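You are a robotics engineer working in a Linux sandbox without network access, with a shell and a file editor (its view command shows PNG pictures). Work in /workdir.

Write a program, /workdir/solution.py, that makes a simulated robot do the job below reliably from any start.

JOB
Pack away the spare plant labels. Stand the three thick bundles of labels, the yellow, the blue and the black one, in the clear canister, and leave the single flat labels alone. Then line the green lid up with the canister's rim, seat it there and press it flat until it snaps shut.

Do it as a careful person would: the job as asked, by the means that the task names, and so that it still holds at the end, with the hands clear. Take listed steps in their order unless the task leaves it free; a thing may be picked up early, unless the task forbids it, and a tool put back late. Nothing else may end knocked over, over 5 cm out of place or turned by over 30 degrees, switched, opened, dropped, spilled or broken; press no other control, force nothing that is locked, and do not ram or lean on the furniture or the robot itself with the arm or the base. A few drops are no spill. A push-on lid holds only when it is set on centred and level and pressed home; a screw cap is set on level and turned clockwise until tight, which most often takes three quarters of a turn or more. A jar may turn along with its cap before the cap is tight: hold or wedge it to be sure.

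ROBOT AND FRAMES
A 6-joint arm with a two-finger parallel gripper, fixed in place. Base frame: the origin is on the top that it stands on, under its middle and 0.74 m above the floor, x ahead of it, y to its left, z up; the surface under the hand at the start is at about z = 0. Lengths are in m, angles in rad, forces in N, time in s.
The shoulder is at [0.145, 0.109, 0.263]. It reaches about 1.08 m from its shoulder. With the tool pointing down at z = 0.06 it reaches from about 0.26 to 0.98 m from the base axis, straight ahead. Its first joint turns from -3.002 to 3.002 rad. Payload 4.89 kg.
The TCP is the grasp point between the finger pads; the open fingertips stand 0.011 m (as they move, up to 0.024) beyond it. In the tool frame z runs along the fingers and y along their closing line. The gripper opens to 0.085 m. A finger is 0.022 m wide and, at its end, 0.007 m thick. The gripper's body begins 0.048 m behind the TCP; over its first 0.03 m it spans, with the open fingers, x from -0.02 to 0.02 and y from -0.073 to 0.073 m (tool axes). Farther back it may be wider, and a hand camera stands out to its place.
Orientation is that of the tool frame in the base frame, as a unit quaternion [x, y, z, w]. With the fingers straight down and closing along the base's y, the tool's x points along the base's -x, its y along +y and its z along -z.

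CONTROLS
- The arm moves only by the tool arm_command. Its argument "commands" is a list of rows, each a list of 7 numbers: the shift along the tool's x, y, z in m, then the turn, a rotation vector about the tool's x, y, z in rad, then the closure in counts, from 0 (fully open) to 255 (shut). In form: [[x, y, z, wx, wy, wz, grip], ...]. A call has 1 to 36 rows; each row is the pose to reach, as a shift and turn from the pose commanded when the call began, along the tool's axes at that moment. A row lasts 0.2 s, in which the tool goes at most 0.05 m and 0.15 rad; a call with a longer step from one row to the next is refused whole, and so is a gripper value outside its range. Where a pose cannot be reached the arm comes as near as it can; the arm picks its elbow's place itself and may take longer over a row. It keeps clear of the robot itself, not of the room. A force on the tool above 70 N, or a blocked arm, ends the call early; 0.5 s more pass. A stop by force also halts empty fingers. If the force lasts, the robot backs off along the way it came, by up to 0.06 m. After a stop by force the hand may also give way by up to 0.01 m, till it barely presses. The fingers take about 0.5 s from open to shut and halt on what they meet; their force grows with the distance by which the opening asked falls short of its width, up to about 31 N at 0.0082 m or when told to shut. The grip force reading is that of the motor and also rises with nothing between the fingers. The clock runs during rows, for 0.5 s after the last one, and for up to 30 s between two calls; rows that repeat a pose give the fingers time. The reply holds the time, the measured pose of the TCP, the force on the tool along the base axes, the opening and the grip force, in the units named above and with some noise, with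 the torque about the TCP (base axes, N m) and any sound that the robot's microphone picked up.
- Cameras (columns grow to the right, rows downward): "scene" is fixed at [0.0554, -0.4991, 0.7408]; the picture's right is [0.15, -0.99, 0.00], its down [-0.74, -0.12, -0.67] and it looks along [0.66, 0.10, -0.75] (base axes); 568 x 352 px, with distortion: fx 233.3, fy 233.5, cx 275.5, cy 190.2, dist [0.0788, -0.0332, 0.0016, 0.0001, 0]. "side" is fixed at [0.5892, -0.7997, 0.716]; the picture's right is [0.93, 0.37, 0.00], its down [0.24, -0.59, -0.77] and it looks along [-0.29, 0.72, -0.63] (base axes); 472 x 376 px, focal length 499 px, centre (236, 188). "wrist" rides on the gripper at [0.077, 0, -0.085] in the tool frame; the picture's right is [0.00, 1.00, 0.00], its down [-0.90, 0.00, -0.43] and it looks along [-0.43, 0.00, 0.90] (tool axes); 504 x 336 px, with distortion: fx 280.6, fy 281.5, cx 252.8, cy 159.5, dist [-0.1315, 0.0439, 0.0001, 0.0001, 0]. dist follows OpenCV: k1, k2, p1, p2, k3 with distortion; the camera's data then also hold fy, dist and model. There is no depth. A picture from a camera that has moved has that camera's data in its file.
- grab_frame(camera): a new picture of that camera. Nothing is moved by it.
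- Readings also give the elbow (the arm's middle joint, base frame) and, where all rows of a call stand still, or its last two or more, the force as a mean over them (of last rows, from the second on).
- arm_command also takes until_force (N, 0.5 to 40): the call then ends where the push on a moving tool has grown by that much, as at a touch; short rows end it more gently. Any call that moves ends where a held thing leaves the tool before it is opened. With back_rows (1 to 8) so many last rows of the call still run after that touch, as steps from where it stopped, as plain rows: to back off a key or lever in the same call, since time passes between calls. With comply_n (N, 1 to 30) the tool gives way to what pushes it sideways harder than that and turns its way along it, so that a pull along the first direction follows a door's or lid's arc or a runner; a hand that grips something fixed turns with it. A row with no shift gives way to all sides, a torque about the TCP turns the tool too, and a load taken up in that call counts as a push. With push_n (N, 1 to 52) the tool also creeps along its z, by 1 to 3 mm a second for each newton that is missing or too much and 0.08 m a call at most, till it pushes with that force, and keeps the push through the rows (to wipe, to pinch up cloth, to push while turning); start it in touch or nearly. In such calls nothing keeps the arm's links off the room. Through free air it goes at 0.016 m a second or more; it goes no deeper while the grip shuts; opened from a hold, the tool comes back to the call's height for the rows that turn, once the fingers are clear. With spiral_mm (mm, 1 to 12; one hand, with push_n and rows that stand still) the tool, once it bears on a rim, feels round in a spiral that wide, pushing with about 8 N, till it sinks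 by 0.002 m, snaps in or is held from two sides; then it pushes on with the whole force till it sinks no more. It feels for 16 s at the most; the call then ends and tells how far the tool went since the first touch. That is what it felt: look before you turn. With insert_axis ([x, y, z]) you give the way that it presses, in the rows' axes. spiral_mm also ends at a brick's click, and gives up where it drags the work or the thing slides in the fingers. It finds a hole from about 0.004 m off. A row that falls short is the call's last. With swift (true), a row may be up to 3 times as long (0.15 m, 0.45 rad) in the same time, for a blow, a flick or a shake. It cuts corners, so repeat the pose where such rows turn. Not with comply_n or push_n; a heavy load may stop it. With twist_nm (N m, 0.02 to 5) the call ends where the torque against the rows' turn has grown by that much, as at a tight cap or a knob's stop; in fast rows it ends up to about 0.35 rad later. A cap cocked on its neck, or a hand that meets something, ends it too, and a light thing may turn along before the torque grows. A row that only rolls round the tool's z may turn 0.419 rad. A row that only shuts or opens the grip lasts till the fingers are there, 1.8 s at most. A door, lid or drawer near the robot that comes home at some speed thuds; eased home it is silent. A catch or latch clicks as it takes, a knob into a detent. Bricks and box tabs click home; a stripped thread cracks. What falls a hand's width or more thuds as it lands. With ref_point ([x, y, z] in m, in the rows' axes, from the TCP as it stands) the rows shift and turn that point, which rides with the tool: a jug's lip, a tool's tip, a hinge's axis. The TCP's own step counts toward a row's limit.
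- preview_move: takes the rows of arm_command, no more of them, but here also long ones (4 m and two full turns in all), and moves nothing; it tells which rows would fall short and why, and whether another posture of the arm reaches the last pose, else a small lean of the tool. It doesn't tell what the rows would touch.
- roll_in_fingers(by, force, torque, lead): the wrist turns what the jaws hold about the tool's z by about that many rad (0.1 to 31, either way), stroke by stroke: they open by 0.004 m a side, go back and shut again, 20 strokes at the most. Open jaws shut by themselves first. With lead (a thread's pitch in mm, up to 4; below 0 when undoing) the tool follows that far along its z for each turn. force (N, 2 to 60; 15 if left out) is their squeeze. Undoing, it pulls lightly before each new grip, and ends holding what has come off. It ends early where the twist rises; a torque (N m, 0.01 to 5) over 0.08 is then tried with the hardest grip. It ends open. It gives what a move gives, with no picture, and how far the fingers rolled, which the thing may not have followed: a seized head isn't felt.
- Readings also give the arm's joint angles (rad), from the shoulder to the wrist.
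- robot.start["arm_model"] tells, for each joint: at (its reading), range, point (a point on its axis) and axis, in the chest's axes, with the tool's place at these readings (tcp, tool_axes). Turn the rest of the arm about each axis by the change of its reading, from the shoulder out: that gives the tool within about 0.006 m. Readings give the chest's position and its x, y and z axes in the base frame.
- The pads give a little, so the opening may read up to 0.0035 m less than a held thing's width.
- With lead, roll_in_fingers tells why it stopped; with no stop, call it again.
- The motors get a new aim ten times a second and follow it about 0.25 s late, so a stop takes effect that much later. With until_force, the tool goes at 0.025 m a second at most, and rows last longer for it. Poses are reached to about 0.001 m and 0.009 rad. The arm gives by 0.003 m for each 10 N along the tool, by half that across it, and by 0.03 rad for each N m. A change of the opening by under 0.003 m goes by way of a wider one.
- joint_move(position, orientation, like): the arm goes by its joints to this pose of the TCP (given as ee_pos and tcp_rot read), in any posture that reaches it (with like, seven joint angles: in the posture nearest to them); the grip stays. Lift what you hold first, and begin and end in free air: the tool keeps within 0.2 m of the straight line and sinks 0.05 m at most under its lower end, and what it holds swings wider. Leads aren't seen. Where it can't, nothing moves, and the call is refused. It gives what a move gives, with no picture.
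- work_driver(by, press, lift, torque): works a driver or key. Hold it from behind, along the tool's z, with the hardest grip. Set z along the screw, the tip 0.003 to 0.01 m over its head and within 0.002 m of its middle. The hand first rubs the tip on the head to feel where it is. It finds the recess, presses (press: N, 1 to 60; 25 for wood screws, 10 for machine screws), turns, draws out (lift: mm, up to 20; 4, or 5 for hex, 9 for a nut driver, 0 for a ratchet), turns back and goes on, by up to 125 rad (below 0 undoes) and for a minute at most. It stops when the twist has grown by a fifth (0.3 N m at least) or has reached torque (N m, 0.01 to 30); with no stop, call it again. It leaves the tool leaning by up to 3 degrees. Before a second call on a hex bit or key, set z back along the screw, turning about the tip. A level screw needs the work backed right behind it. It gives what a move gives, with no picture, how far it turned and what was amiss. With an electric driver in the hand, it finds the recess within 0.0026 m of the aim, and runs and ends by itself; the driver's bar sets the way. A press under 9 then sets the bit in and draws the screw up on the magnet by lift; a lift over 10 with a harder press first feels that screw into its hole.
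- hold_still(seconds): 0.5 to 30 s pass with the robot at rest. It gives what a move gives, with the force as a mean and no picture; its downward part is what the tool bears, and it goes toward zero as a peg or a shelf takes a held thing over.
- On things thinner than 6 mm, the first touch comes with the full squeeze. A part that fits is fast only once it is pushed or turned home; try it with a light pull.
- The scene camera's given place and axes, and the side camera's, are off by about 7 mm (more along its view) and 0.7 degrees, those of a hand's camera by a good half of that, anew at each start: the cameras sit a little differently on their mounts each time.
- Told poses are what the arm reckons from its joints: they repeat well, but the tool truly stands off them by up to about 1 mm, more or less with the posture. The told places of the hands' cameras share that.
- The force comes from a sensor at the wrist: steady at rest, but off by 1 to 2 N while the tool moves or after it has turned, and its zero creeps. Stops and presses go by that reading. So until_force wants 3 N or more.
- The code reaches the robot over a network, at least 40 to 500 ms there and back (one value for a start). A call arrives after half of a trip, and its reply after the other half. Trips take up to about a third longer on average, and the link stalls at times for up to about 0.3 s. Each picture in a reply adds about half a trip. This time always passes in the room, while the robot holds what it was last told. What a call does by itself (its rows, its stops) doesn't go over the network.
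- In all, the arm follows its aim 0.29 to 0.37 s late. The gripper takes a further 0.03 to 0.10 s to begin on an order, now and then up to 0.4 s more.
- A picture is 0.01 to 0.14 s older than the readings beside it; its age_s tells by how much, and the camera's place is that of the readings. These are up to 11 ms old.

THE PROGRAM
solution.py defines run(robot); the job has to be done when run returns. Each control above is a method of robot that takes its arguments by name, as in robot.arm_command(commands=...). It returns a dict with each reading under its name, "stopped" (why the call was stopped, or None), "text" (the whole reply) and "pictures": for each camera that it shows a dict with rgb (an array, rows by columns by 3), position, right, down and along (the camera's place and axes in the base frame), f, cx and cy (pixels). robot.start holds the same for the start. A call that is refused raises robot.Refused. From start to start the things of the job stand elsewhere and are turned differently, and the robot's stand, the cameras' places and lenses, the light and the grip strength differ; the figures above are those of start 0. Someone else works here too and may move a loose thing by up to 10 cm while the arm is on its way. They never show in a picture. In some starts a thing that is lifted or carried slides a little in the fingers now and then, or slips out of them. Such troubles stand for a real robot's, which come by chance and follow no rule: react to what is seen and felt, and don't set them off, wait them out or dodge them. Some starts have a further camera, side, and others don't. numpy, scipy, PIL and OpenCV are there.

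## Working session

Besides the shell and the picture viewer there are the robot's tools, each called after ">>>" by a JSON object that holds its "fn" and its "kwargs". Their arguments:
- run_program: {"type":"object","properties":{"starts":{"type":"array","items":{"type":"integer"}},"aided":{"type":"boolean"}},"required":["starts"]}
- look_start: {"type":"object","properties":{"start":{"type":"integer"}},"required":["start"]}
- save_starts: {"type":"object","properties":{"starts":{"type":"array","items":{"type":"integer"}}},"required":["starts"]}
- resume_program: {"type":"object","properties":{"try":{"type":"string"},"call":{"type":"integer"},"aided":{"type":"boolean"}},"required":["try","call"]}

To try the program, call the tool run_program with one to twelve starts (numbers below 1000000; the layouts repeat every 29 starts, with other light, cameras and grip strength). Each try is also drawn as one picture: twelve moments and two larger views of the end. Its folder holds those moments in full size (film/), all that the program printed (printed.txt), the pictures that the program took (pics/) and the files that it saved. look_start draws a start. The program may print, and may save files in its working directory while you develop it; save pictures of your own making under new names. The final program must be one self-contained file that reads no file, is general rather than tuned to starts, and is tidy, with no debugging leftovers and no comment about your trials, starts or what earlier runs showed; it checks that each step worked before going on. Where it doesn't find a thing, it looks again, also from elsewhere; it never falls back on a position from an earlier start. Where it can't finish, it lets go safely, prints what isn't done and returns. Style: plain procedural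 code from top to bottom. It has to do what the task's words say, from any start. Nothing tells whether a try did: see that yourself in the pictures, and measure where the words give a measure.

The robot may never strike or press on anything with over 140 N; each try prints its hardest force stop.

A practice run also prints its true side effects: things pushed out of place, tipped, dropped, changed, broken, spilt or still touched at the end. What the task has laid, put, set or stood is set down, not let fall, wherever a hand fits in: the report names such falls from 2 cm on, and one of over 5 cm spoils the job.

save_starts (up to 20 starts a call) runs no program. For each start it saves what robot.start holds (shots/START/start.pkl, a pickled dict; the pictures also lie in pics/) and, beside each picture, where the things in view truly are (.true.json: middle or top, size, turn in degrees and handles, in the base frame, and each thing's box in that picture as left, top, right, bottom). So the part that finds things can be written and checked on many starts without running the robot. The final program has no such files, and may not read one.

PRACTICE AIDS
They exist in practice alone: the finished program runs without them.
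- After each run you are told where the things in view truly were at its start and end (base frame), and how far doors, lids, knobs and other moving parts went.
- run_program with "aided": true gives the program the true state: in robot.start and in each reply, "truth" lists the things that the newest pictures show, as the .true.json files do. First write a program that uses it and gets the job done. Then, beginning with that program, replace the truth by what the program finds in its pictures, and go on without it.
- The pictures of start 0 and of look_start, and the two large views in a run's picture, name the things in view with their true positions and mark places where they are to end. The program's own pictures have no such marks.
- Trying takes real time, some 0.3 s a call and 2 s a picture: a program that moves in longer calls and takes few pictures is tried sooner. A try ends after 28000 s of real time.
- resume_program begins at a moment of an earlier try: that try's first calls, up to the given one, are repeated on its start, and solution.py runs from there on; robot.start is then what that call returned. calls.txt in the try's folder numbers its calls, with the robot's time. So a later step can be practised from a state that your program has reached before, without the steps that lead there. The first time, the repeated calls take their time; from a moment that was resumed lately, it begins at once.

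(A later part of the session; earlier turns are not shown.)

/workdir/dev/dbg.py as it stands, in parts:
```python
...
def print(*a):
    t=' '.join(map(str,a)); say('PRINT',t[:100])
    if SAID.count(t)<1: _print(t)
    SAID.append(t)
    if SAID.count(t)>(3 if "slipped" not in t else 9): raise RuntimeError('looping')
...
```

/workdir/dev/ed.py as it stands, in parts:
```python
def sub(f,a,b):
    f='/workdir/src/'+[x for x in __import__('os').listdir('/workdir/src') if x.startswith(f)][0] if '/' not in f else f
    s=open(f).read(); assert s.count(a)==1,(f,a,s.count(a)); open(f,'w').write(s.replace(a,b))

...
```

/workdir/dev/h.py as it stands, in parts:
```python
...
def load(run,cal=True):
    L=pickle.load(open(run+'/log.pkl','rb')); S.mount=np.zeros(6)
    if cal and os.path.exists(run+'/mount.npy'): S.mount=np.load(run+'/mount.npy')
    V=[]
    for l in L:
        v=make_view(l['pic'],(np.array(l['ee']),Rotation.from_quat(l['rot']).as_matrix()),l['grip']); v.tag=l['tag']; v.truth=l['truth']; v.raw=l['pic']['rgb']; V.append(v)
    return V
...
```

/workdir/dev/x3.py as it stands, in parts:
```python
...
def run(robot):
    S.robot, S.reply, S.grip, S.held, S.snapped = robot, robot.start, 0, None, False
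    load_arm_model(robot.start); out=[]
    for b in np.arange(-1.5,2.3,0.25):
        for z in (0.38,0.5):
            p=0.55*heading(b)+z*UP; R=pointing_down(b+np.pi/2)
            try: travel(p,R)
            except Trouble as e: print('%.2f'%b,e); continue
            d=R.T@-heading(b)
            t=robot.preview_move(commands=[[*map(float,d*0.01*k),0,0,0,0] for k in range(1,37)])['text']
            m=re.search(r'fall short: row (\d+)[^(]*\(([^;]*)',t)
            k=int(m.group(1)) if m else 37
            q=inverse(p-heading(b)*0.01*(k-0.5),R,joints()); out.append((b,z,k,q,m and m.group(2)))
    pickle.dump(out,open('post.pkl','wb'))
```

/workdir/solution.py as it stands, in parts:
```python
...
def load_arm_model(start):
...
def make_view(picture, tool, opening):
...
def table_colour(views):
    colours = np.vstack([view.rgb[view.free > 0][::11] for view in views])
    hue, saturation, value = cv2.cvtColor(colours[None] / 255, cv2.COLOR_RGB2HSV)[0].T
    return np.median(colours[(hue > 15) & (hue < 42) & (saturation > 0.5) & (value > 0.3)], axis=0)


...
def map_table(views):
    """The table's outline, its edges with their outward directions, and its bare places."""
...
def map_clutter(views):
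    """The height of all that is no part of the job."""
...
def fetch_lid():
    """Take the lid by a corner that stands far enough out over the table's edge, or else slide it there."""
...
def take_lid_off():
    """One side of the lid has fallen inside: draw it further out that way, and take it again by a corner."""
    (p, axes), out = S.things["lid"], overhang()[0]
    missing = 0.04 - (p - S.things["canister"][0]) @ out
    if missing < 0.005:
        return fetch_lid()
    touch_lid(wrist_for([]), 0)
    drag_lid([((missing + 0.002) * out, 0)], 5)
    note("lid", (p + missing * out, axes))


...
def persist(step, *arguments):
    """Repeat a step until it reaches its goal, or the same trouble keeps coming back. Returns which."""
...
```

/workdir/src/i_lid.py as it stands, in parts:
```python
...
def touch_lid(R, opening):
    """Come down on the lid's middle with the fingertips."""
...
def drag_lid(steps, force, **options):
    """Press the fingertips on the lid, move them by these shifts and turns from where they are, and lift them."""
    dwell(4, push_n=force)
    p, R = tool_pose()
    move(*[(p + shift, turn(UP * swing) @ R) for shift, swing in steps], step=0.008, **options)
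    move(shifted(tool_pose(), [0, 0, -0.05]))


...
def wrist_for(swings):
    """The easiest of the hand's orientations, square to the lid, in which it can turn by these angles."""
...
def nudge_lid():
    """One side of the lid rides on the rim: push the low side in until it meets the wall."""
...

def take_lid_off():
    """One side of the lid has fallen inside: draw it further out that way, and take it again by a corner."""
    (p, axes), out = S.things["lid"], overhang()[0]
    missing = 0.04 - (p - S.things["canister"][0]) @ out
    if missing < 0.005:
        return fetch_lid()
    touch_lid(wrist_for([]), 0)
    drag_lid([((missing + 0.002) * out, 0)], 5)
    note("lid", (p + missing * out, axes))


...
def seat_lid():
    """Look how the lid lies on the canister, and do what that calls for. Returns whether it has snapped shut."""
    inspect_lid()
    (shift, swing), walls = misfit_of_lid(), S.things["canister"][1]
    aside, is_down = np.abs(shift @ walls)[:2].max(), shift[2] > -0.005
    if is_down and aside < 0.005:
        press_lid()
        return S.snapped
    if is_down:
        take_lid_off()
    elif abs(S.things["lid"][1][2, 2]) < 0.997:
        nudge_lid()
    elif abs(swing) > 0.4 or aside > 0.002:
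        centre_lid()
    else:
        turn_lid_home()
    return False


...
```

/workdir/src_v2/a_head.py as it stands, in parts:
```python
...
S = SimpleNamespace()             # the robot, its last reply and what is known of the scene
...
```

```bash
cd /workdir && cat src/f_room.py src/g_look.py src/h_bundles.py; cat dev/dbg.py dev/mk.sh dev/sum.py
```

```text
# ---------------------------------------------------------------- the table and the room on it

def surfaces(colours):
    """Which colours are those of wood, of the grey floor, and of dark or blue things that lie low."""
    red, green, blue = np.moveaxis(colours / S.wood * [1.0, 0.67, 0.32], -1, 0)
    warmth, hue = (red - blue) / (red + 0.02), (green - blue) / np.maximum(red - blue, 0.01)
    glare = (colours[..., 0] > 248) & (colours[..., 2] < 235)
    wood = (warmth > 0.25) & (hue > 0.25) & (hue < 0.7) & (red > 0.55) | glare
    floor = (np.abs(warmth - 0.05) < 0.2) & (np.abs(green - red) < 0.12) & (red > 0.4) & (red < 1.0)
    dark = (np.maximum(red, green) < 0.43) & (green < 1.3 * red + 0.03)
    return wood, floor, dark | (blue > 1.3 * red) & (blue > green)


def map_value(image, points):
    """What a map of the table holds under the points."""
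    return sample(image.astype(np.float32), (points[..., 1::-1] - GRID_LOW[::-1]) / CELL, nearest=True)


def carve_heights(views):
    """How high things may stand: up to where the views show the table or the floor through a place."""
    heights, solid = 0.0, True
    for z in np.arange(0.015, 0.26, 0.025):
        grid, seen, through = plane_grid(2 * CELL, z), 0, 0
        for view in views:
            pixels, place = project(view, grid), camera(view)[0]
            wood, floor, low = surfaces(sample(view.rgb, pixels))
            floor &= map_value(S.table, place + (grid - place) * place[2] / (place[2] - z)) == 0
            shown = visible(view, pixels)
            seen, through = seen + shown, through + (shown & (wood | floor | low & (z > 0.07)))
        solid = ndimage.binary_dilation(solid & (seen > 0)) & (through < 0.3 * seen - 0.3)
        heights = np.maximum(heights, solid * (z + 0.015))
    return np.kron(ndimage.grey_opening(heights, 2), np.ones((2, 2)))[:S.table.shape[0], :S.table.shape[1]]


def map_table(views):
    """The table's outline, its edges with their outward directions, and its bare places."""
    grid = plane_grid(CELL)
    wood = plane_map(views, grid, lambda colours: surfaces(colours)[0])
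    outline = cv2.convexHull(np.argwhere(ndimage.binary_opening(wood > 0.5, iterations=5)).astype(np.int32))
    S.table = cv2.fillConvexPoly(np.zeros(wood.shape, np.uint8), outline[..., ::-1].copy(), 1)
    corners = [grid[i, j] for i, j in cv2.approxPolyDP(outline, 2.5, True)[:, 0]]
    S.edges = [(a, np.cross(unit(b - a), UP)) for a, b in zip(corners, np.roll(corners, -1, 0))
               if np.linalg.norm(b - a) > 0.3]
    S.bare = wood > 0.4


def map_clutter(views):
    """The height of all that is no part of the job."""
    grid, known = plane_grid(CELL), np.zeros(S.table.shape, bool)
    for name, (p, _) in S.things.items():
        known |= gaps(grid + p[2] * UP, name) < 0.012
    S.bare |= known
    heights = carve_heights(views) * ~known * (np.linalg.norm(grid, axis=-1) > 0.22)
    tall = ndimage.binary_opening(heights > 0.095, np.ones((5, 5)))
    S.heights = np.where(ndimage.binary_dilation(tall, np.ones((15, 15))), 0.25, np.minimum(heights, 0.07))
    S.wide_heights = ndimage.maximum_filter(np.where(S.table, S.heights, -0.5), 15)


def hand_cloud(opening, load=()):
    """Points all over the hand and its load, in the tool frame."""
    return np.vstack([(part[:, None] * share + part * (1 - share)).reshape(-1, 3)
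                      for part in [*hand_parts(opening), *load] for share in (0.2, 0.4)])


def effort(poses, opening, ignore=(), load=()):
    """0 if the arm takes up these poses with ease and, with hand and load, is clear of everything.

    Some 8 or more if it would hit something; infinite if it cannot get there."""
    qs = [posture(*pose) for pose in poses]
    cost = strain(qs)
    if cost == np.inf:
        return cost
    cloud = hand_cloud(opening, load)
    hand, arm = np.vstack([placed(cloud, pose) for pose in poses]), np.vstack([arm_spine(q) for q in qs])
    depth = (map_value(S.heights, hand) - hand[:, 2]) * map_value(S.table, hand)
    cost += min(6.0, 100 * np.mean(depth > 0)) + 60 * np.clip(depth.max(), 0, 0.05)
    clearances = [(arm[:, 2] - 0.045 - map_value(S.wide_heights, arm)).min(),
                  0.008 + hand[map_value(S.table, hand) > 0, 2].min(initial=1.0)]
    clearances += [gaps(hand, name).min() for name in S.things if name not in ignore]
    clearances += [gaps(arm, name).min() - 0.05 for name in S.things]
    return cost + 1000 * max(0.0, 0.008 - min(clearances))


def free_spots(near):
    """Bare places near a point, well within the table and the arm's reach and away from the job's things."""
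    grid = plane_grid(CELL)
    room = ndimage.distance_transform_edt(S.bare & (S.heights < 0.02)) * CELL
    allowed = (ndimage.distance_transform_edt(S.table) * CELL > 0.1) & (room > 0.03)
    allowed &= np.abs(np.linalg.norm(grid, axis=-1) - 0.56) < 0.2
    for name, (p, _) in S.things.items():
        allowed &= gaps(grid + p[2] * UP, name) > 0.085
    score = 2 + 4 * np.minimum(room, 0.07) - np.linalg.norm(grid - at_height(near, 0), axis=-1)
    return [p for p, _ in peaks([score * allowed], grid, 5)]


# ---------------------------------------------------------------- looking about

def look_past_load():
    view = look()
    return without(view, placed(1.15 * SHAPES[S.held], out_of(view.tool, S.hold))) if S.held else view


def eye_pose(eye, yaw):
    R = pointing_down(yaw)
    return eye - R @ CAMERA_IN_TOOL, R


def look_from(pose):
    travel(*pose)
    return look_past_load()


def survey():
    """Views of the whole table, from two sweeps round the base."""
    sweeps = [(np.linspace(-1.6, 0.85, 7), np.pi / 2), (np.linspace(1.55, -1.3, 7), -np.pi / 2)]
    return [look_from(eye_pose(0.55 * heading(angle) + 0.6 * UP, angle + across))
            for angles, across in sweeps for angle in angles]


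def look_round(point, height=0.5, distance=0.15):
    """Views of a point from three sides, or as near to them as the arm gets."""
    views = []
    for side in bearing(point) + np.array([-2.0, 0.0, 2.0]):
        for yaw, nearest in product(side + np.array([0.0, 0.5, -0.5, 1.0, -1.0]), (0.36, 0.44)):
            eye = point - distance * heading(yaw)
            pose = eye_pose(np.clip(np.hypot(*eye[:2]), nearest, 0.74) * heading(bearing(eye)) + height * UP, yaw)
            if strain([posture(*over(*pose))]) < np.inf:
                views.append(look_from(pose))
                break
    return views


def is_covered():
    return "lid" in S.things and S.things["lid"][0][2] > CANISTER[2] / 2


def review(views):
    """Check each thing that the views should show, and search them for all that is missing."""
    for name in ("lid", "canister", *BUNDLES):
        if name != "lid" and is_covered():
            break
        if name in S.things and could_be(S.things[name][0], views):
            confirm(name, views)
        if name not in S.things and name != S.held:
            search(name, views)


def locate(name):
    """A thing's pose. If it isn't known, look round its last place, then over the whole table."""
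    if name not in S.things and name in S.last:
        review(look_round(S.last[name][0]))
    if name not in S.things:
        review(survey())
    if name not in S.things:
        raise Trouble(f"{title(name)} is not to be seen")
    return S.things[name]


def take_stock():
    """Survey the table, find out how the camera sits, and find the things of the job. Returns True."""
    views = survey()
    S.wood = table_colour(views)
    calibrate(views)
    map_table(views)
    for name in ("canister", "lid"):
        search(name, views)
    middle = (locate("canister")[0] + locate("lid")[0]) / 2
    views += look_round(middle, 0.385, 0.115)
    calibrate(views)
    map_table(views)
    review(views)
    map_clutter(views)
    S.first_views, S.first = views, dict(S.things)
    return True


def measure_hold(view):
    """Find how the held lid lies in the hand: it may have slid, swung round between the pads, or drooped."""
    pad, (middle, axes) = np.array([0.0, 0.0, TIP - PAD / 2]), S.hold
    freedom = np.diag([0.004, 0.002, 0.004, 0.05, 0.1, 0.05]) @ np.kron(np.eye(2), view.tool[1].T)
    turns = [turn(swing * axes[:, 2]) @ turn(droop * unit(np.cross(axes[:, 2], middle - pad)))
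             for swing in np.arange(-0.3, 0.31, 0.1) for droop in (0, 0.15)]
    guesses = [out_of(view.tool, (pad + Q @ (middle - pad), Q @ axes)) for Q in turns]
    pose, support = best_fit(LID_SHAPE, guesses, [view], freedom)
    if support > 0.5:
        S.hold = within(view.tool, pose)


# ---------------------------------------------------------------- the bundles

OPENING = 0.046                   # of the jaws round a bundle
TOP_GRIP = 0.025                  # the most of a standing bundle's top that they can cover in the canister
FLOOR_Z = 0.004                   # the canister's floor
HALF_ROW = 0.0465                 # the bundles stand in a row across it, this far each way


def is_standing(pose):
    return abs(pose[1][2, 2]) > 0.9


def is_packed(name):
    return in_canister(name) and is_standing(S.things[name])


def grasps(pose):
    """Tool poses that take a bundle, each with a price for the work that it leaves to do.

    Only a straight hold across the wide side of its top fits into the canister."""
    middle, axes = pose
    for k, sign in ((0, 1), (0, -1), (1, 1), (1, -1)):
        across = sign * axes[:, k]
        if abs(across[2]) > 0.6:
            continue
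        down = unit(across * across[2] - UP)
        if is_standing(pose):
            head = axes[:, 2] * np.sign(axes[2, 2])
            ways = [(0, TOP_GRIP, 3 - 3 * k), (0, 0.014, 4.5 - 3 * k), (0.45, 0.028, 4), (-0.45, 0.028, 4)]
        else:
            head = np.cross(down, across)
            ways = [(0.7, 0.06, 6), (0.35, 0.065, 6.5), (0, 0.069, 7), (0.7, 0.02, 8), (0, 0.02, 9), (0, 0.118, 9)]
        for lean, depth, price in ways:
            along, tips = turn(lean * across) @ down, middle + head * (BUNDLE[2] / 2 - depth)
            if not is_standing(pose):
                tips[2] = max(tips[2] - 0.009, 0.004) + FINGER / 2 * np.sin(lean)
            yield (tips - TIP * along, np.column_stack([np.cross(across, along), across, along])), price


def best_grasp(name, pose):
    """The cost of the best way to take a bundle that has this pose, and the tool's pose for it.

    A way that was tried in vain costs more."""
    options = []
    for grasp, price in grasps(pose):
        way = [shifted(grasp, [0, 0, -back]) for back in (0.0, 0.03, 0.07, 0.14)]
        cost = price + effort(way + [over(*way[-1])], OPENING, [name])
        cost += sum(2 for p, R in S.tried if np.linalg.norm(p - grasp[0]) < 0.006 and np.trace(R.T @ grasp[1]) > 2.9)
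        if cost < np.inf:
            options.append((cost + 0.1 * abs(posture(*grasp)[5]), grasp))
    return min(options, key=first, default=(np.inf, None))


def pick_bundle(name):
    """Take a bundle, checking its place twice on the way down."""
    before = S.things[name]
    cost, grasp = best_grasp(name, before)
    if cost > 22:
        raise Trouble(f"there is no room to take the {name} bundle")
    S.tried.append(grasp)
    set_grip(OPENING)
    travel(*shifted(grasp, [0, 0, -0.14]))
    for back in (0.055, 0.0):
        if not confirm(name, [look()]):
            raise Trouble(f"the {name} bundle is not where it was")
        aim = out_of(S.things[name], within(before, grasp))
        move(shifted(aim, [0, 0, -back]), step=0.015)
    take(name, 0.021, 0.035)
    S.tried.clear()


def fits_canister():
    return abs(S.hold[1][1, 1]) > 0.95 and abs(S.hold[1][2, 2]) > 0.99


def carry(p, R):
    """Take the held bundle to a pose slowly, and no higher than what is in the way asks."""
    route = [forward(q)[:2] for q in waypoints(p, R, 0.12)]
    load = [placed(box_corners(-BUNDLE / 2 - 0.015, BUNDLE / 2 + 0.015), S.hold)]
    z = max(tool_pose()[0][2] + 0.03, p[2])
    while z < TRAVEL_Z and effort([(at_height(place, z), axes) for place, axes in route], 0.05, load=load) > 1:
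        z += 0.025
    move(*[(at_height(place, z), axes) for place, axes in route], (p, R))


def stand_on_table():
    """Set the held bundle down where it is easy to take again: upright if the hold allows it, else flat."""
    name, (offset, axes), options = S.held, S.hold, []
    spots = free_spots(tool_pose()[0])
    for size, up in zip(np.tile(BUNDLE, 2), np.vstack([axes.T, -axes.T])):
        if abs(up[1]) > 0.5 or up[2] > 0.2:
            continue
        for spot, yaw in product(spots, np.arange(0, 2 * np.pi, np.pi / 4)):
            R = turn_onto(pointing_down(yaw) @ up, UP) @ pointing_down(yaw)
            pose = at_height(spot, size / 2) - R @ offset, R
            cost = effort([pose, shifted(pose, [0, 0, -0.05]), over(*pose)], OPENING)
            if cost < np.inf:
                options.append((cost + 0.4 * np.abs(posture(*pose) - joints()).sum() + 2 * (size < 0.1), pose))
    options = [(cost + best_grasp(name, out_of(pose, S.hold))[0], pose) for cost, pose in sorted(options, key=first)[:20]]
    if not options:
        raise Trouble("there is no free spot on the table")
    p, R = min(options, key=first)[1]
    carry(p + 0.03 * UP, R)
    move((p - 0.008 * UP, R), step=0.003, until_force=5)
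    release(OPENING)
    move(shifted(tool_pose(), [0, 0, -0.05]), step=0.015)
    S.things.pop(name)


def row_frame():
    """The canister's foot, with x across its narrow way."""
    p, R = S.things["canister"]
    return at_height(p, FLOOR_Z), R @ turn(UP * np.pi / 2)


def next_slot():
    """Where along the row the next bundle goes, and how much room it has to spare there."""
    taken = sorted(within(row_frame(), S.things[name])[0][0] for name in BUNDLES if in_canister(name))
    ends = np.r_[-HALF_ROW, np.add.outer(taken, [-BUNDLE[0] / 2, BUNDLE[0] / 2]).ravel(), HALF_ROW]
    low, high = max(ends.reshape(-1, 2), key=lambda pair: pair[1] - pair[0])
    spare = high - low - BUNDLE[0]
    return low + BUNDLE[0] / 2 + min(0.004, spare / 2), spare


def put_in_canister():
    """Lower the held bundle into the next place of the row until it stands, and let go."""
    def hand(x, z, yaw):
        p, R = out_of(row_frame(), (np.array([x, 0, z]), pointing_down(yaw)))
        return p - R @ (S.hold[0] * [1, 0, 1]) + BUNDLE[2] / 2 * UP, R

    def turning(yaw):
        qs = [posture(*hand(next_slot()[0], z, yaw)) for z in (0.0, CANISTER[2] + 0.05)]
        return strain(qs) + 0.1 * abs(qs[1][5] - joints()[5]) if strain(qs) < np.inf else np.inf

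    name, before, yaw = S.held, S.things["canister"][0], min((0, np.pi), key=turning)
    carry(*hand(next_slot()[0], CANISTER[2] + 0.05, yaw))
    if not confirm("canister", [look_past_load()]) or np.linalg.norm(S.things["canister"][0] - before) > 0.008:
        S.things.pop("canister", None)
        raise Trouble("the canister is not where it was")
    slot, spare = next_slot()
    entry = slot + np.clip(spare / 2 - 0.004, 0, 0.004) + 0.002
    move(hand(entry, CANISTER[2] + 0.03, yaw))
    if move(hand(entry, 0.06, yaw), hand(slot, 0.035, yaw), step=0.01, until_force=8):
        raise Trouble("the bundle met something in the canister")
    move(hand(slot, -0.004, yaw), step=0.003, until_force=5)
    release(0.037)
    S.things[name] = at_height(S.things[name][0], FLOOR_Z + BUNDLE[2] / 2), row_frame()[1]
    move((at_height(tool_pose()[0], 0.3), tool_pose()[1]), step=0.02)
    view = look()
    for other in ("canister", *filter(in_canister, BUNDLES)):
        confirm(other, [view])


def pack(name):
    """One step towards standing a bundle in the canister. Returns whether it stands there."""
    locate("canister")
    if S.held and fits_canister():
        put_in_canister()
    elif S.held:
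        stand_on_table()
    elif locate(name) and not is_packed(name):
        pick_bundle(name)
    return bool(is_packed(name))




# ---- practice logging
import pickle, traceback, time
LOG=[]; TRUTH={}
_look=look
def _nm(name): return 'bundle' if name in BUNDLES else 'label can' if name=='canister' else 'canister lid'
def look():
    command(S.robot.arm_command, commands=[[0.0] * 6 + [S.grip]])
    r=S.robot.grab_frame(camera='wrist'); pic=r['pictures']['wrist']
    import sys; tag=sys._getframe(1).f_code.co_name
    if tag=='look_past_load': tag=sys._getframe(2).f_code.co_name
    LOG.append(dict(tag=tag,pic=pic,truth=r.get('truth'),ee=S.reply['ee_pos'],rot=S.reply['tcp_rot'],grip=S.reply['grip_width'],q=S.reply['joint angles'],things=dict(S.things),held=S.held,hold=getattr(S,'hold',None),mount=S.mount.copy(),time=S.reply['time']))
    return make_view(pic,tool_pose(),S.reply['grip_width'])
def _err(name,pose):
    T=[t for t in (LOG[-1]['truth'] or []) if _nm(name) in t['name']]
    if not T or pose is None: return ''
    t=min(T,key=lambda t:np.linalg.norm(t['centre']-pose[0]))
    return 'e%s y%.1f t%d/%d'%(np.round(1000*(pose[0]-t['centre'])).astype(int),(np.degrees(bearing(pose[1][:,0]))-t['yaw']+90)%180-90,np.degrees(np.arccos(min(1,abs(pose[1][2,2])))),t['tilt'])
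FULL=[]; CALLS=[]
def say(*a): FULL.append('%d %.0fs '%(len(LOG)-1,S.reply['time'])+' '.join(str(x) for x in a))
_rate=rate; RATED=[]
def rate(name,*a,**k):
    r=_rate(name,*a,**k); RATED.append(r); return r
_search=search; _confirm=confirm
def search(name,views):
    del RATED[:]; r=_search(name,views)
    best=sorted(RATED,key=lambda x:-x[1]); rival=[x[1] for x in best if np.linalg.norm(x[0][0]-best[0][0][0])>0.03]
    say('  search',name,len(views),r,'%.2f/%.2f'%(best[0][1] if best else 0,rival[0] if rival else 0),np.round(S.things[name][0],3) if r else '',_err(name,S.things[name]) if r else ''); return r
def confirm(name,views,*a):
    r=_confirm(name,views,*a); say('  confirm',name,'%.2f'%RATED[-1][1],_err(name,RATED[-1][0]),'' if r else 'LOST'); return r
def _trace(n):
    f=globals()[n]
    def g(*a,**k):
        say(n,*[x for x in a if isinstance(x,(str,int))])
        CALLS.append((n,*[x for x in a if isinstance(x,str)]))
        if CALLS.count(CALLS[-1])>(16 if n=='inspect_lid' else 18 if n in('pick_bundle','put_in_canister','stand_on_table') else 7 if n in('centre_lid','fetch_lid') else 4): raise RuntimeError('looping '+n)
        try: r=f(*a,**k)
        except Trouble as e: say('  TROUBLE',e); raise
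        if n=='measure_hold': say('  hold',np.round(1000*S.hold[0]),_err(S.held,out_of(tool_pose(),S.hold)))
        if n=='inspect_lid':
            o,w=misfit_of_lid(); T={('lid' in t['name']):t for t in LOG[-1]['truth'] or [] if 'canister' in t['name']}
            tr='%s %d t%d'%(np.round(1000*(np.array(T[False]['centre'])+0.088*UP-T[True]['centre'])).astype(int),(T[False]['yaw']-T[True]['yaw']+90)%180-90,T[True]['tilt']) if len(T)==2 else ''
            say('  on rim',np.round(1000*o,1),'%.1f t%.1f'%(np.degrees(w),np.degrees(np.arccos(S.things['lid'][1][2,2]))),'true',tr,'| lid %.2f'%RATED[-1][1],_err('lid',S.things['lid']),'| can %.2f'%S.debug[0],_err('canister',S.things['canister']))
        if n=='lay_lid': say('  laid, can %.2f'%S.debug[0],_err('canister',S.debug[1]))
        if n=='press_lid': say('  ->',S.snapped)
        return r
    globals()[n]=g
for _n in 'take_stock pick_bundle stand_on_table put_in_canister fetch_lid slide_lid lay_lid centre_lid turn_lid_home nudge_lid take_lid_off press_lid put_lid_back measure_hold inspect_lid'.split(): _trace(_n)
_print=print; SAID=[]
def print(*a):
    t=' '.join(map(str,a)); say('PRINT',t[:100])
    if SAID.count(t)<1: _print(t)
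    SAID.append(t)
    if SAID.count(t)>(3 if "slipped" not in t else 9): raise RuntimeError('looping')
_run=run
def run(robot):
    try: _run(robot)
    except Exception: _print(traceback.format_exc()[-120:]); say(traceback.format_exc())
    finally:
        pickle.dump(LOG,open('log.pkl','wb')); open('trace.txt','w').write('\n'.join(FULL)+'\n')
cd /workdir; cat src/*.py dev/dbg.py > solution.py; python3 -c "import ast;ast.parse(open('solution.py').read())"; cat src/*.py | wc -l
import sys,glob,re
pat=sys.argv[2] if len(sys.argv)>2 else r'TROUBLE|LOST|False|laid|hold|on rim|->|stand_on|slide_lid|nudge|lid_off|search \w+ [34] '
for d in sorted(glob.glob('/workdir/runs/%s_*'%sys.argv[1]),key=lambda r:int(r.split('start')[1])):
    print('==',d.split('/')[-1]); last=None
    for l in open(d+'/trace.txt'):
        l=l.rstrip()
        if re.search(pat,l) and l!=last and 'choose_side' not in l and 'measure_hold' not in l: print(re.sub(r' +',' ',l)[:170])
        last=l
```

```bash
cd /workdir && cat dev/ed.py dev/x2.py dev/x3.py && python3 - <<'E'
exec(open('dev/ed.py').read())
sub('i_','''def take_lid_off():''','''def settle_lid():
    """Nudging does not help: press lightly on the tilted lid, so that it comes down one way or the other."""
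    touch_lid(wrist_for([]), 0)
    drag_lid([(0, 0)], 8)


def take_lid_off():''')
sub('i_','''    if is_down:
        take_lid_off()
    elif abs(S.things["lid"][1][2, 2]) < 0.997:
        nudge_lid()
''','''    S.tilted = S.tilted + 1 if abs(S.things["lid"][1][2, 2]) < 0.997 else 0
    if is_down:
        take_lid_off()
    elif S.tilted > 2:
        settle_lid()
    elif S.tilted:
        nudge_lid()
''')
sub('j_','''S.robot, S.reply, S.grip, S.held, S.snapped = robot, robot.start, 0, None, False''','''S.robot, S.reply, S.grip, S.held, S.tilted, S.snapped = robot, robot.start, 0, None, 0, False''')
E
sed -i 's/nudge_lid take_lid_off/nudge_lid settle_lid take_lid_off/' dev/dbg.py; sh dev/mk.sh
```

```text
def sub(f,a,b):
    f='/workdir/src/'+[x for x in __import__('os').listdir('/workdir/src') if x.startswith(f)][0] if '/' not in f else f
    s=open(f).read(); assert s.count(a)==1,(f,a,s.count(a)); open(f,'w').write(s.replace(a,b))

def cut(f,a,b,new):
    f='/workdir/src/'+[x for x in __import__('os').listdir('/workdir/src') if x.startswith(f)][0]
    s=open(f).read(); i=s.index(a); j=s.index(b,i) if b else len(s); open(f,'w').write(s[:i]+new+s[j:])


import pickle
np.set_printoptions(suppress=True,precision=1)
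def tp(t): return np.array(t['centre'],float),turn(UP*np.radians(t['yaw']))
def tell(tag,cam='scene'):
    r=S.robot.grab_frame(camera=cam); T={('lid' in t['name']):t for t in r['truth'] if 'canister' in t['name']}
    if False in T: S.C=T[False]
    if True in T: S.L=T[True]
    c=tp(S.C)
    print(tag,len(T),'can',S.C['centre'],S.C['yaw'],S.C['tilt'],'| lid',1000*c[1].T@(np.array(S.L['centre'])-at_height(c[0],0.18)),round((S.L['yaw']-S.C['yaw']+90)%180-90,1),S.L['tilt'],'F',np.array(S.reply['wrist_force']),S.reply.get('heard'))
def setup(robot,run,i,start,grip):
    S.robot, S.reply, S.grip, S.held, S.snapped = robot, robot.start, grip, None, False
    load_arm_model(pickle.load(open('/workdir/shots/%d/start.pkl'%start,'rb')))
    L=pickle.load(open('/workdir/runs/%s/log.pkl'%run,'rb')); S.things=dict(L[i]['things']); S.last=dict(S.things); S.mount=L[i]['mount']
def lay(robot):
    p,R=tool_pose(); lid=S.things['lid']
    q=min((turn(UP*k*np.pi/2) for k in range(4)),key=lambda Q:-(lid[1]@Q)[:,0]@R[:,2]); half=np.abs(LID@q)/2
    phi=np.radians(20); mid=np.array([0.0143-half[0],half[1]-0.0143,0])
    hold=out_of((lid[0],lid[1]@q),(mid+(0.01875-TIP)*heading(phi),turn(UP*phi)@LEVEL))
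    move(shifted((p,R),[0,0,-0.02]),shifted(hold,[0,0,-0.06])); move(hold,step=0.006); take('lid',0.02,0.031); print(S.reply['grip_width'])
    c=S.things['canister']; Rc=c[1] if c[1][:,0]@heading(0.4)>0 else c[1]*[-1,-1,1]
    goal=out_of((at_height(c[0],0.184+0.0135),Rc),(np.array([0,0.009,0]),turn(-UP*phi)@q.T))
    R=goal[1]@S.hold[1].T; p=goal[0]-R@S.hold[0]
    travel(p+0.03*UP,R); tell('above')
    l=tp(S.L); l=(l[0],l[1] if l[1][:,0]@goal[1][:,0]>0 else l[1]*[-1,-1,1]); S.hold=within(tool_pose(),l)
    R=goal[1]@S.hold[1].T; p=goal[0]-R@S.hold[0]; move((p+0.02*UP,R)); tell('above')
    print(move((p-0.006*UP,R),step=0.003,until_force=3),1000*(tool_pose()[0]-p)); tell('touch')
    release(0.04); tell('released')
    move(shifted(tool_pose(),[0,0,-0.07]),step=0.007); tell('backed')
    set_grip(FULL_OPENING)
    travel(at_height(goal[0],0.33),pointing_down(bearing(goal[0]))); tell('top','wrist')
def setup2(robot,run,i,start,grip):
    setup(robot,run,i,start,grip)
    L=pickle.load(open('/workdir/runs/%s/log.pkl'%run,'rb'))
    S.wood=table_colour([make_view(l['pic'],(np.array(l['ee']),Rotation.from_quat(l['rot']).as_matrix()),l['grip']) for l in L[:14]])
    S.table=np.ones(plane_grid(CELL).shape[:2],np.uint8); S.first={}
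def truth():
    r=S.robot.grab_frame(camera='scene'); T={('lid' in t['name']):t for t in r['truth'] if 'canister' in t['name']}
    if len(T)<2: return 'n/a'
    C,L=T[False],T[True]
    return 'true %s %d t%d can %s %d'%(np.round(1000*(at_height(C['centre'],0.18)-L['centre'])).astype(int),(C['yaw']-L['yaw']+90)%180-90,L['tilt'],C['centre'][:2],C['yaw'])
def report(tag=''):
    inspect_lid(); o,w=misfit_of_lid(); print(tag,1000*o,'%.1f t%.1f'%(np.degrees(w),np.degrees(np.arccos(S.things['lid'][1][2,2]))),truth()); return o,w
import re
def run(robot):
    S.robot, S.reply, S.grip, S.held, S.snapped = robot, robot.start, 0, None, False
    load_arm_model(robot.start); out=[]
    for b in np.arange(-1.5,2.3,0.25):
        for z in (0.38,0.5):
            p=0.55*heading(b)+z*UP; R=pointing_down(b+np.pi/2)
            try: travel(p,R)
            except Trouble as e: print('%.2f'%b,e); continue
            d=R.T@-heading(b)
            t=robot.preview_move(commands=[[*map(float,d*0.01*k),0,0,0,0] for k in range(1,37)])['text']
            m=re.search(r'fall short: row (\d+)[^(]*\(([^;]*)',t)
            k=int(m.group(1)) if m else 37
            q=inverse(p-heading(b)*0.01*(k-0.5),R,joints()); out.append((b,z,k,q,m and m.group(2)))
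    pickle.dump(out,open('post.pkl','wb'))
1469
```

```bash
cd /workdir && cat > dev/x4.py <<'E'
def _run(robot):
    S.robot, S.reply, S.grip, S.held, S.tilted, S.snapped = robot, robot.start, 0, None, 0, False
    S.troubles,S.tried,S.first=Counter(),[],{}
    load_arm_model(pickle.load(open('/workdir/shots/0/start.pkl','rb')))
    L=pickle.load(open('/workdir/runs/066_start0/log.pkl','rb')); S.mount=L[45]['mount']
    views=[make_view(l['pic'],(np.array(l['ee']),Rotation.from_quat(l['rot']).as_matrix()),l['grip']) for l in L[:17]]
    S.wood=table_colour(views); map_table(views); S.things=dict(L[17]['things']); map_clutter(views)
    S.things=dict(L[45]['things']); S.last=dict(S.things)
    print(persist(close))
E
cat src/*.py dev/dbg.py dev/x4.py > solution.py; ls runs | grep 066; sed -n '226,231p' runs/066_start0/calls.txt | cut -c1-150
```

```text
066_start0
066_start1
066_start2
066_start4
066_start5
066_start6
066_start8
226 462.6 s joint_move
227 464.9 s joint_move
228 466.0 s arm_command
229 466.3 s grab_frame
230 468.4 s arm_command
231 471.0 s joint_move
```

>>> {"fn": "resume_program", "kwargs": {"try": "066_start0", "call": 229, "aided": true}}

```text
start 0: the program ran to its end; ended at 799 s after 185 calls; force stops 0; side effects: none; picture: runs/079_start0/film.png
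truly, at the start (base frame, m): bundle of plant labels middle [0.588, -0.18, 0.069], turned -57.0 degrees; label canister middle [0.363, -0.44, 0.092], turned 174.0 degrees; bundle of plant labels middle [0.224, -0.248, 0.069], turned 169.0 degrees; bundle of plant labels middle [0.479, -0.091, 0.069], turned 156.0 degrees
truly, at the end (base frame, m): bundle of plant labels middle [0.344, -0.467, 0.073], turned -100.0 degrees; label canister middle [0.348, -0.438, 0.092], turned 171.0 degrees; bundle of plant labels middle [0.352, -0.409, 0.073], turned -99.0 degrees; bundle of plant labels middle [0.348, -0.437, 0.073], turned 81.0 degrees; canister lid middle [0.385, -0.444, 0.178], turned 171.0 degrees; garden marker middle [0.487, -0.567, 0.009], turned 131.0 degrees; soil block middle [0.189, -0.703, 0.026], turned 132.0 degrees; soil block middle [0.154, -0.663, 0.026], turned 130.0 degrees; soil block middle [0.225, -0.744, 0.026], turned 131.0 degrees; seed packet middle [0.441, -0.715, 0.02], turned 140.0 degrees; soil block middle [0.115, -0.618, 0.026], turned 131.0 degrees; marker cap middle [0.528, -0.532, 0.01], turned 131.0 degrees; seed packet middle [0.382, -0.758, 0.003], turned 79.0 degrees; soil block middle [0.153, -0.735, 0.026], turned 131.0 degrees; soil block middle [0.117, -0.694, 0.026], turned 132.0 degrees; seed packet middle [0.424, -0.764, 0.005], turned 141.0 degrees
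                                                    ^^^^^^^^^^^^^^^^^^^^^^^^^^^^^^^^
RuntimeError: looping take_lid_off
```

```bash
cd /workdir && cut -c1-200 runs/079_start0/trace.txt | head -60; cat runs/079_start0/printed.txt
```

```text
-1 466s inspect_lid
2 492s   confirm lid 0.83 e[0 1 0] y-0.2 t7/8 
2 492s   on rim [ -5.1   4.3 -13.6] -5.5 t7.6 true [ -5   5 -14] -5 t8 | lid 0.83 e[0 1 0] y-0.2 t7/8 | can 0.82 e[0 0 0] y-0.7 t0/0
2 492s nudge_lid
3 499s   confirm lid 0.83 e[0 1 0] y-0.2 t7/8 
3 511s inspect_lid
6 535s   confirm lid 0.83 e[0 1 0] y-0.4 t8/8 
6 535s   on rim [ -5.1   4.3 -13.7] -4.9 t8.1 true [ -5   4 -14] -5 t8 | lid 0.83 e[0 1 0] y-0.4 t8/8 | can 0.81 e[0 1 0] y-0.3 t0/0
6 535s nudge_lid
7 543s   confirm lid 0.84 e[1 1 0] y-0.4 t8/8 
7 554s inspect_lid
10 578s   confirm lid 0.84 e[0 0 0] y0.4 t8/8 
10 578s   on rim [ -5.2   4.3 -13.6] -4.8 t8.1 true [ -5   4 -14] -4 t8 | lid 0.84 e[0 0 0] y0.4 t8/8 | can 0.81 e[0 1 0] y-0.5 t0/0
10 578s settle_lid
11 589s   confirm lid 0.83 e[0 0 0] y0.5 t8/8 
11 600s inspect_lid
14 622s   confirm lid 0.63 e[0 0 6] y-0.9 t7/0 
14 622s   on rim [-10.6   1.2  -3.5] 0.4 t7.9 true [-11   1   2] 0 t0 | lid 0.63 e[0 0 6] y-0.9 t7/0 | can 0.84 e[0 1 0] y-0.5 t0/0
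14 622s take_lid_off
15 632s   confirm lid 0.74 e[1 0 6] y-0.2 t7/0 
15 646s inspect_lid
18 666s   confirm lid 0.81 e[1 0 1] y0.0 t2/0 
18 666s   on rim [-22.6   3.7   1.4] 0.4 t2.2 true [-22   4   2] 0 t0 | lid 0.81 e[1 0 1] y0.0 t2/0 | can 0.71 e[0 0 0] y0.4 t0/0
18 666s take_lid_off
19 677s   confirm lid 0.83 e[1 0 1] y-0.3 t2/0 
19 690s inspect_lid
22 710s   confirm lid 0.83 e[0 1 0] y0.9 t1/0 
22 710s   on rim [-26.2   4.2   2.2] -0.0 t1.3 true [-26   5   2] 1 t0 | lid 0.83 e[0 1 0] y0.9 t1/0 | can 0.71 e[0 0 0] y-0.1 t0/0
22 710s take_lid_off
23 721s   confirm lid 0.83 e[1 1 0] y0.6 t1/0 
23 733s inspect_lid
26 754s   confirm lid 0.84 e[0 0 0] y0.2 t1/0 
26 754s   on rim [-33.7   5.5   2.3] -0.1 t1.2 true [-34   5   2] 0 t0 | lid 0.84 e[0 0 0] y0.2 t1/0 | can 0.68 e[0 1 0] y0.1 t0/0
26 754s take_lid_off
27 765s   confirm lid 0.83 e[1 0 0] y-0.2 t1/0 
27 777s inspect_lid
30 798s   confirm lid 0.84 e[0 0 0] y0.2 t1/0 
30 798s   on rim [-37.6   6.2   2.4] -0.0 t1.2 true [-37   6   2] 0 t0 | lid 0.84 e[0 0 0] y0.2 t1/0 | can 0.68 e[-1  1  0] y0.2 t0/0
30 798s take_lid_off
30 798s Traceback (most recent call last):
  File "solution.py", line 1527, in run
    try: _run(robot)
         ~~~~^^^^^^^
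  File "solution.py", line 1539, in _run
    print(persist(close))
          ~~~~~~~^^^^^^^
  File "solution.py", line 1444, in persist
    result = attempt(step, *arguments)
  File "solution.py", line 1433, in attempt
    return step(*arguments)
  File "solution.py", line 1408, in close
    return seat_lid()
  File "solution.py", line 1387, in seat_lid
    take_lid_off()
    ~~~~~~~~~~~~^^
  File "solution.py", line 1506, in g
    if CALLS.count(CALLS[-1])>(16 if n=='inspect_lid' else 18 if n in('pick_bundle','put_in_canister','stand_on_table') else 7 if n in('centre_lid','fetch_lid') else 4): raise RuntimeError('looping '+
                                                                                                                                                                          ^^^^^^^^^^^^^^^^^^^^^^^^^^^^^^
RuntimeError: looping take_lid_off

                                                    ^^^^^^^^^^^^^^^^^^^^^^^^^^^^^^^^
RuntimeError: looping take_lid_off
```

```bash
cd /workdir && python3 - <<'E'
exec(open('dev/ed.py').read())
sub('i_','''    if missing < 0.005:
        return fetch_lid()
    touch_lid(wrist_for([]), 0)
    drag_lid([((missing + 0.002) * out, 0)], 5)''','''    if missing < 0.006:
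        return fetch_lid()
    touch_lid(wrist_for([]), 0)
    drag_lid([((missing + 0.002) * out, 0)], 5, push_n=5)''')
E
sed -i "s/7 if n in('centre_lid','fetch_lid') else 4/8/" dev/dbg.py
grep -n -E ' (59[5-9]|60[0-2])\.[0-9] s' runs/079_start0/calls.txt | cut -c1-120
sed -i "s#S.things=dict(L\[45\]\['things'\]);#L=pickle.load(open('/workdir/runs/079_start0/log.pkl','rb')); S.things=dict(L[12]['things']);#" dev/x4.py; cat src/*.py dev/dbg.py dev/x4.py > solution.py
```

```text
298:298 595.8 s arm_command
299:299 597.5 s arm_command
300:300 598.9 s arm_command
301:301 600.5 s arm_command
302:302 602.8 s arm_command
```

>>> {"fn": "resume_program", "kwargs": {"try": "079_start0", "call": 301, "aided": true}}

```text
start 0: the program ran to its end; ended at 899 s after 163 calls; force stops 0; side effects: none; picture: runs/080_start0/film.png
truly, at the start (base frame, m): bundle of plant labels middle [0.588, -0.18, 0.069], turned -57.0 degrees; label canister middle [0.363, -0.44, 0.092], turned 174.0 degrees; bundle of plant labels middle [0.224, -0.248, 0.069], turned 169.0 degrees; bundle of plant labels middle [0.479, -0.091, 0.069], turned 156.0 degrees
truly, at the end (base frame, m): bundle of plant labels middle [0.344, -0.467, 0.073], turned -99.0 degrees; label canister middle [0.347, -0.437, 0.092], turned 171.0 degrees; bundle of plant labels middle [0.351, -0.409, 0.073], turned -99.0 degrees; bundle of plant labels middle [0.347, -0.437, 0.073], turned 81.0 degrees; canister lid middle [0.347, -0.437, 0.179], turned -9.0 degrees; plant label middle [0.392, -0.272, 0.001], turned 133.0 degrees; garden marker middle [0.487, -0.567, 0.009], turned 131.0 degrees; marker cap middle [0.528, -0.532, 0.01], turned 131.0 degrees; plant label middle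 [0.413, -0.246, 0.001], turned 140.0 degrees; seed packet middle [0.129, -0.395, 0.001], turned -49.0 degrees; wooden dibber middle [0.56, -0.373, 0.007], turned -141.0 degrees; plant label middle [0.433, -0.22, 0.001], turned 133.0 degrees
True
```

```bash
cd /workdir && cut -c1-170 runs/080_start0/trace.txt | grep -v confirm | head -60
```

```text
-1 600s inspect_lid
2 623s   on rim [-10.8   1.1  -3.4] 1.0 t7.5 true [-11   1   2] 0 t0 | lid 0.64 e[0 0 5] y-1.1 t7/0 | can 0.82 e[0 1 0] y-0.2 t0/0
2 623s take_lid_off
3 647s inspect_lid
6 668s   on rim [-37.1   5.4   1.6] -0.4 t1.8 true [-37   6   2] 0 t0 | lid 0.81 e[0 1 0] y0.4 t1/0 | can 0.67 e[0 0 0] y-0.0 t0/0
6 668s take_lid_off
6 668s fetch_lid
7 689s lay_lid
9 706s measure_hold
9 706s   hold [-65.  -0.  29.] e[-1  0  0] y1.1 t0/0
9 716s   laid, can 0.58 e[3 3 0] y-4.9 t0/0
9 716s inspect_lid
12 741s   on rim [ 12.8  -4.  -17.8] 40.5 t1.5 true [ 13  -4 -18] 41 t0 | lid 0.83 e[0 0 0] y0.5 t1/0 | can 0.74 e[0 0 0] y-0.1 t0/0
12 741s centre_lid
13 764s inspect_lid
16 787s   on rim [  0.2   1.5 -17.7] 13.9 t1.5 true [  0   2 -18] 13 t0 | lid 0.82 e[0 0 0] y-0.3 t1/0 | can 0.82 e[0 0 0] y0.5 t0/0
16 787s turn_lid_home
17 811s inspect_lid
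20 832s   on rim [-0.2  2.5 -6.2] 0.1 t6.5 true [ 0  4 -7] 0 t10 | lid 0.82 e[ 0  2 -1] y-0.2 t6/10 | can 0.81 e[0 0 0] y-0.1 t0/0
20 832s nudge_lid
21 854s inspect_lid
24 876s   on rim [-0.1  0.1 -0.1] -0.4 t1.1 true [0 0 0] 0 t0 | lid 0.81 e[0 0 0] y-0.2 t1/0 | can 0.82 e[0 0 0] y-0.6 t0/0
24 876s press_lid
25 899s   -> True
25 899s PRINT True
```

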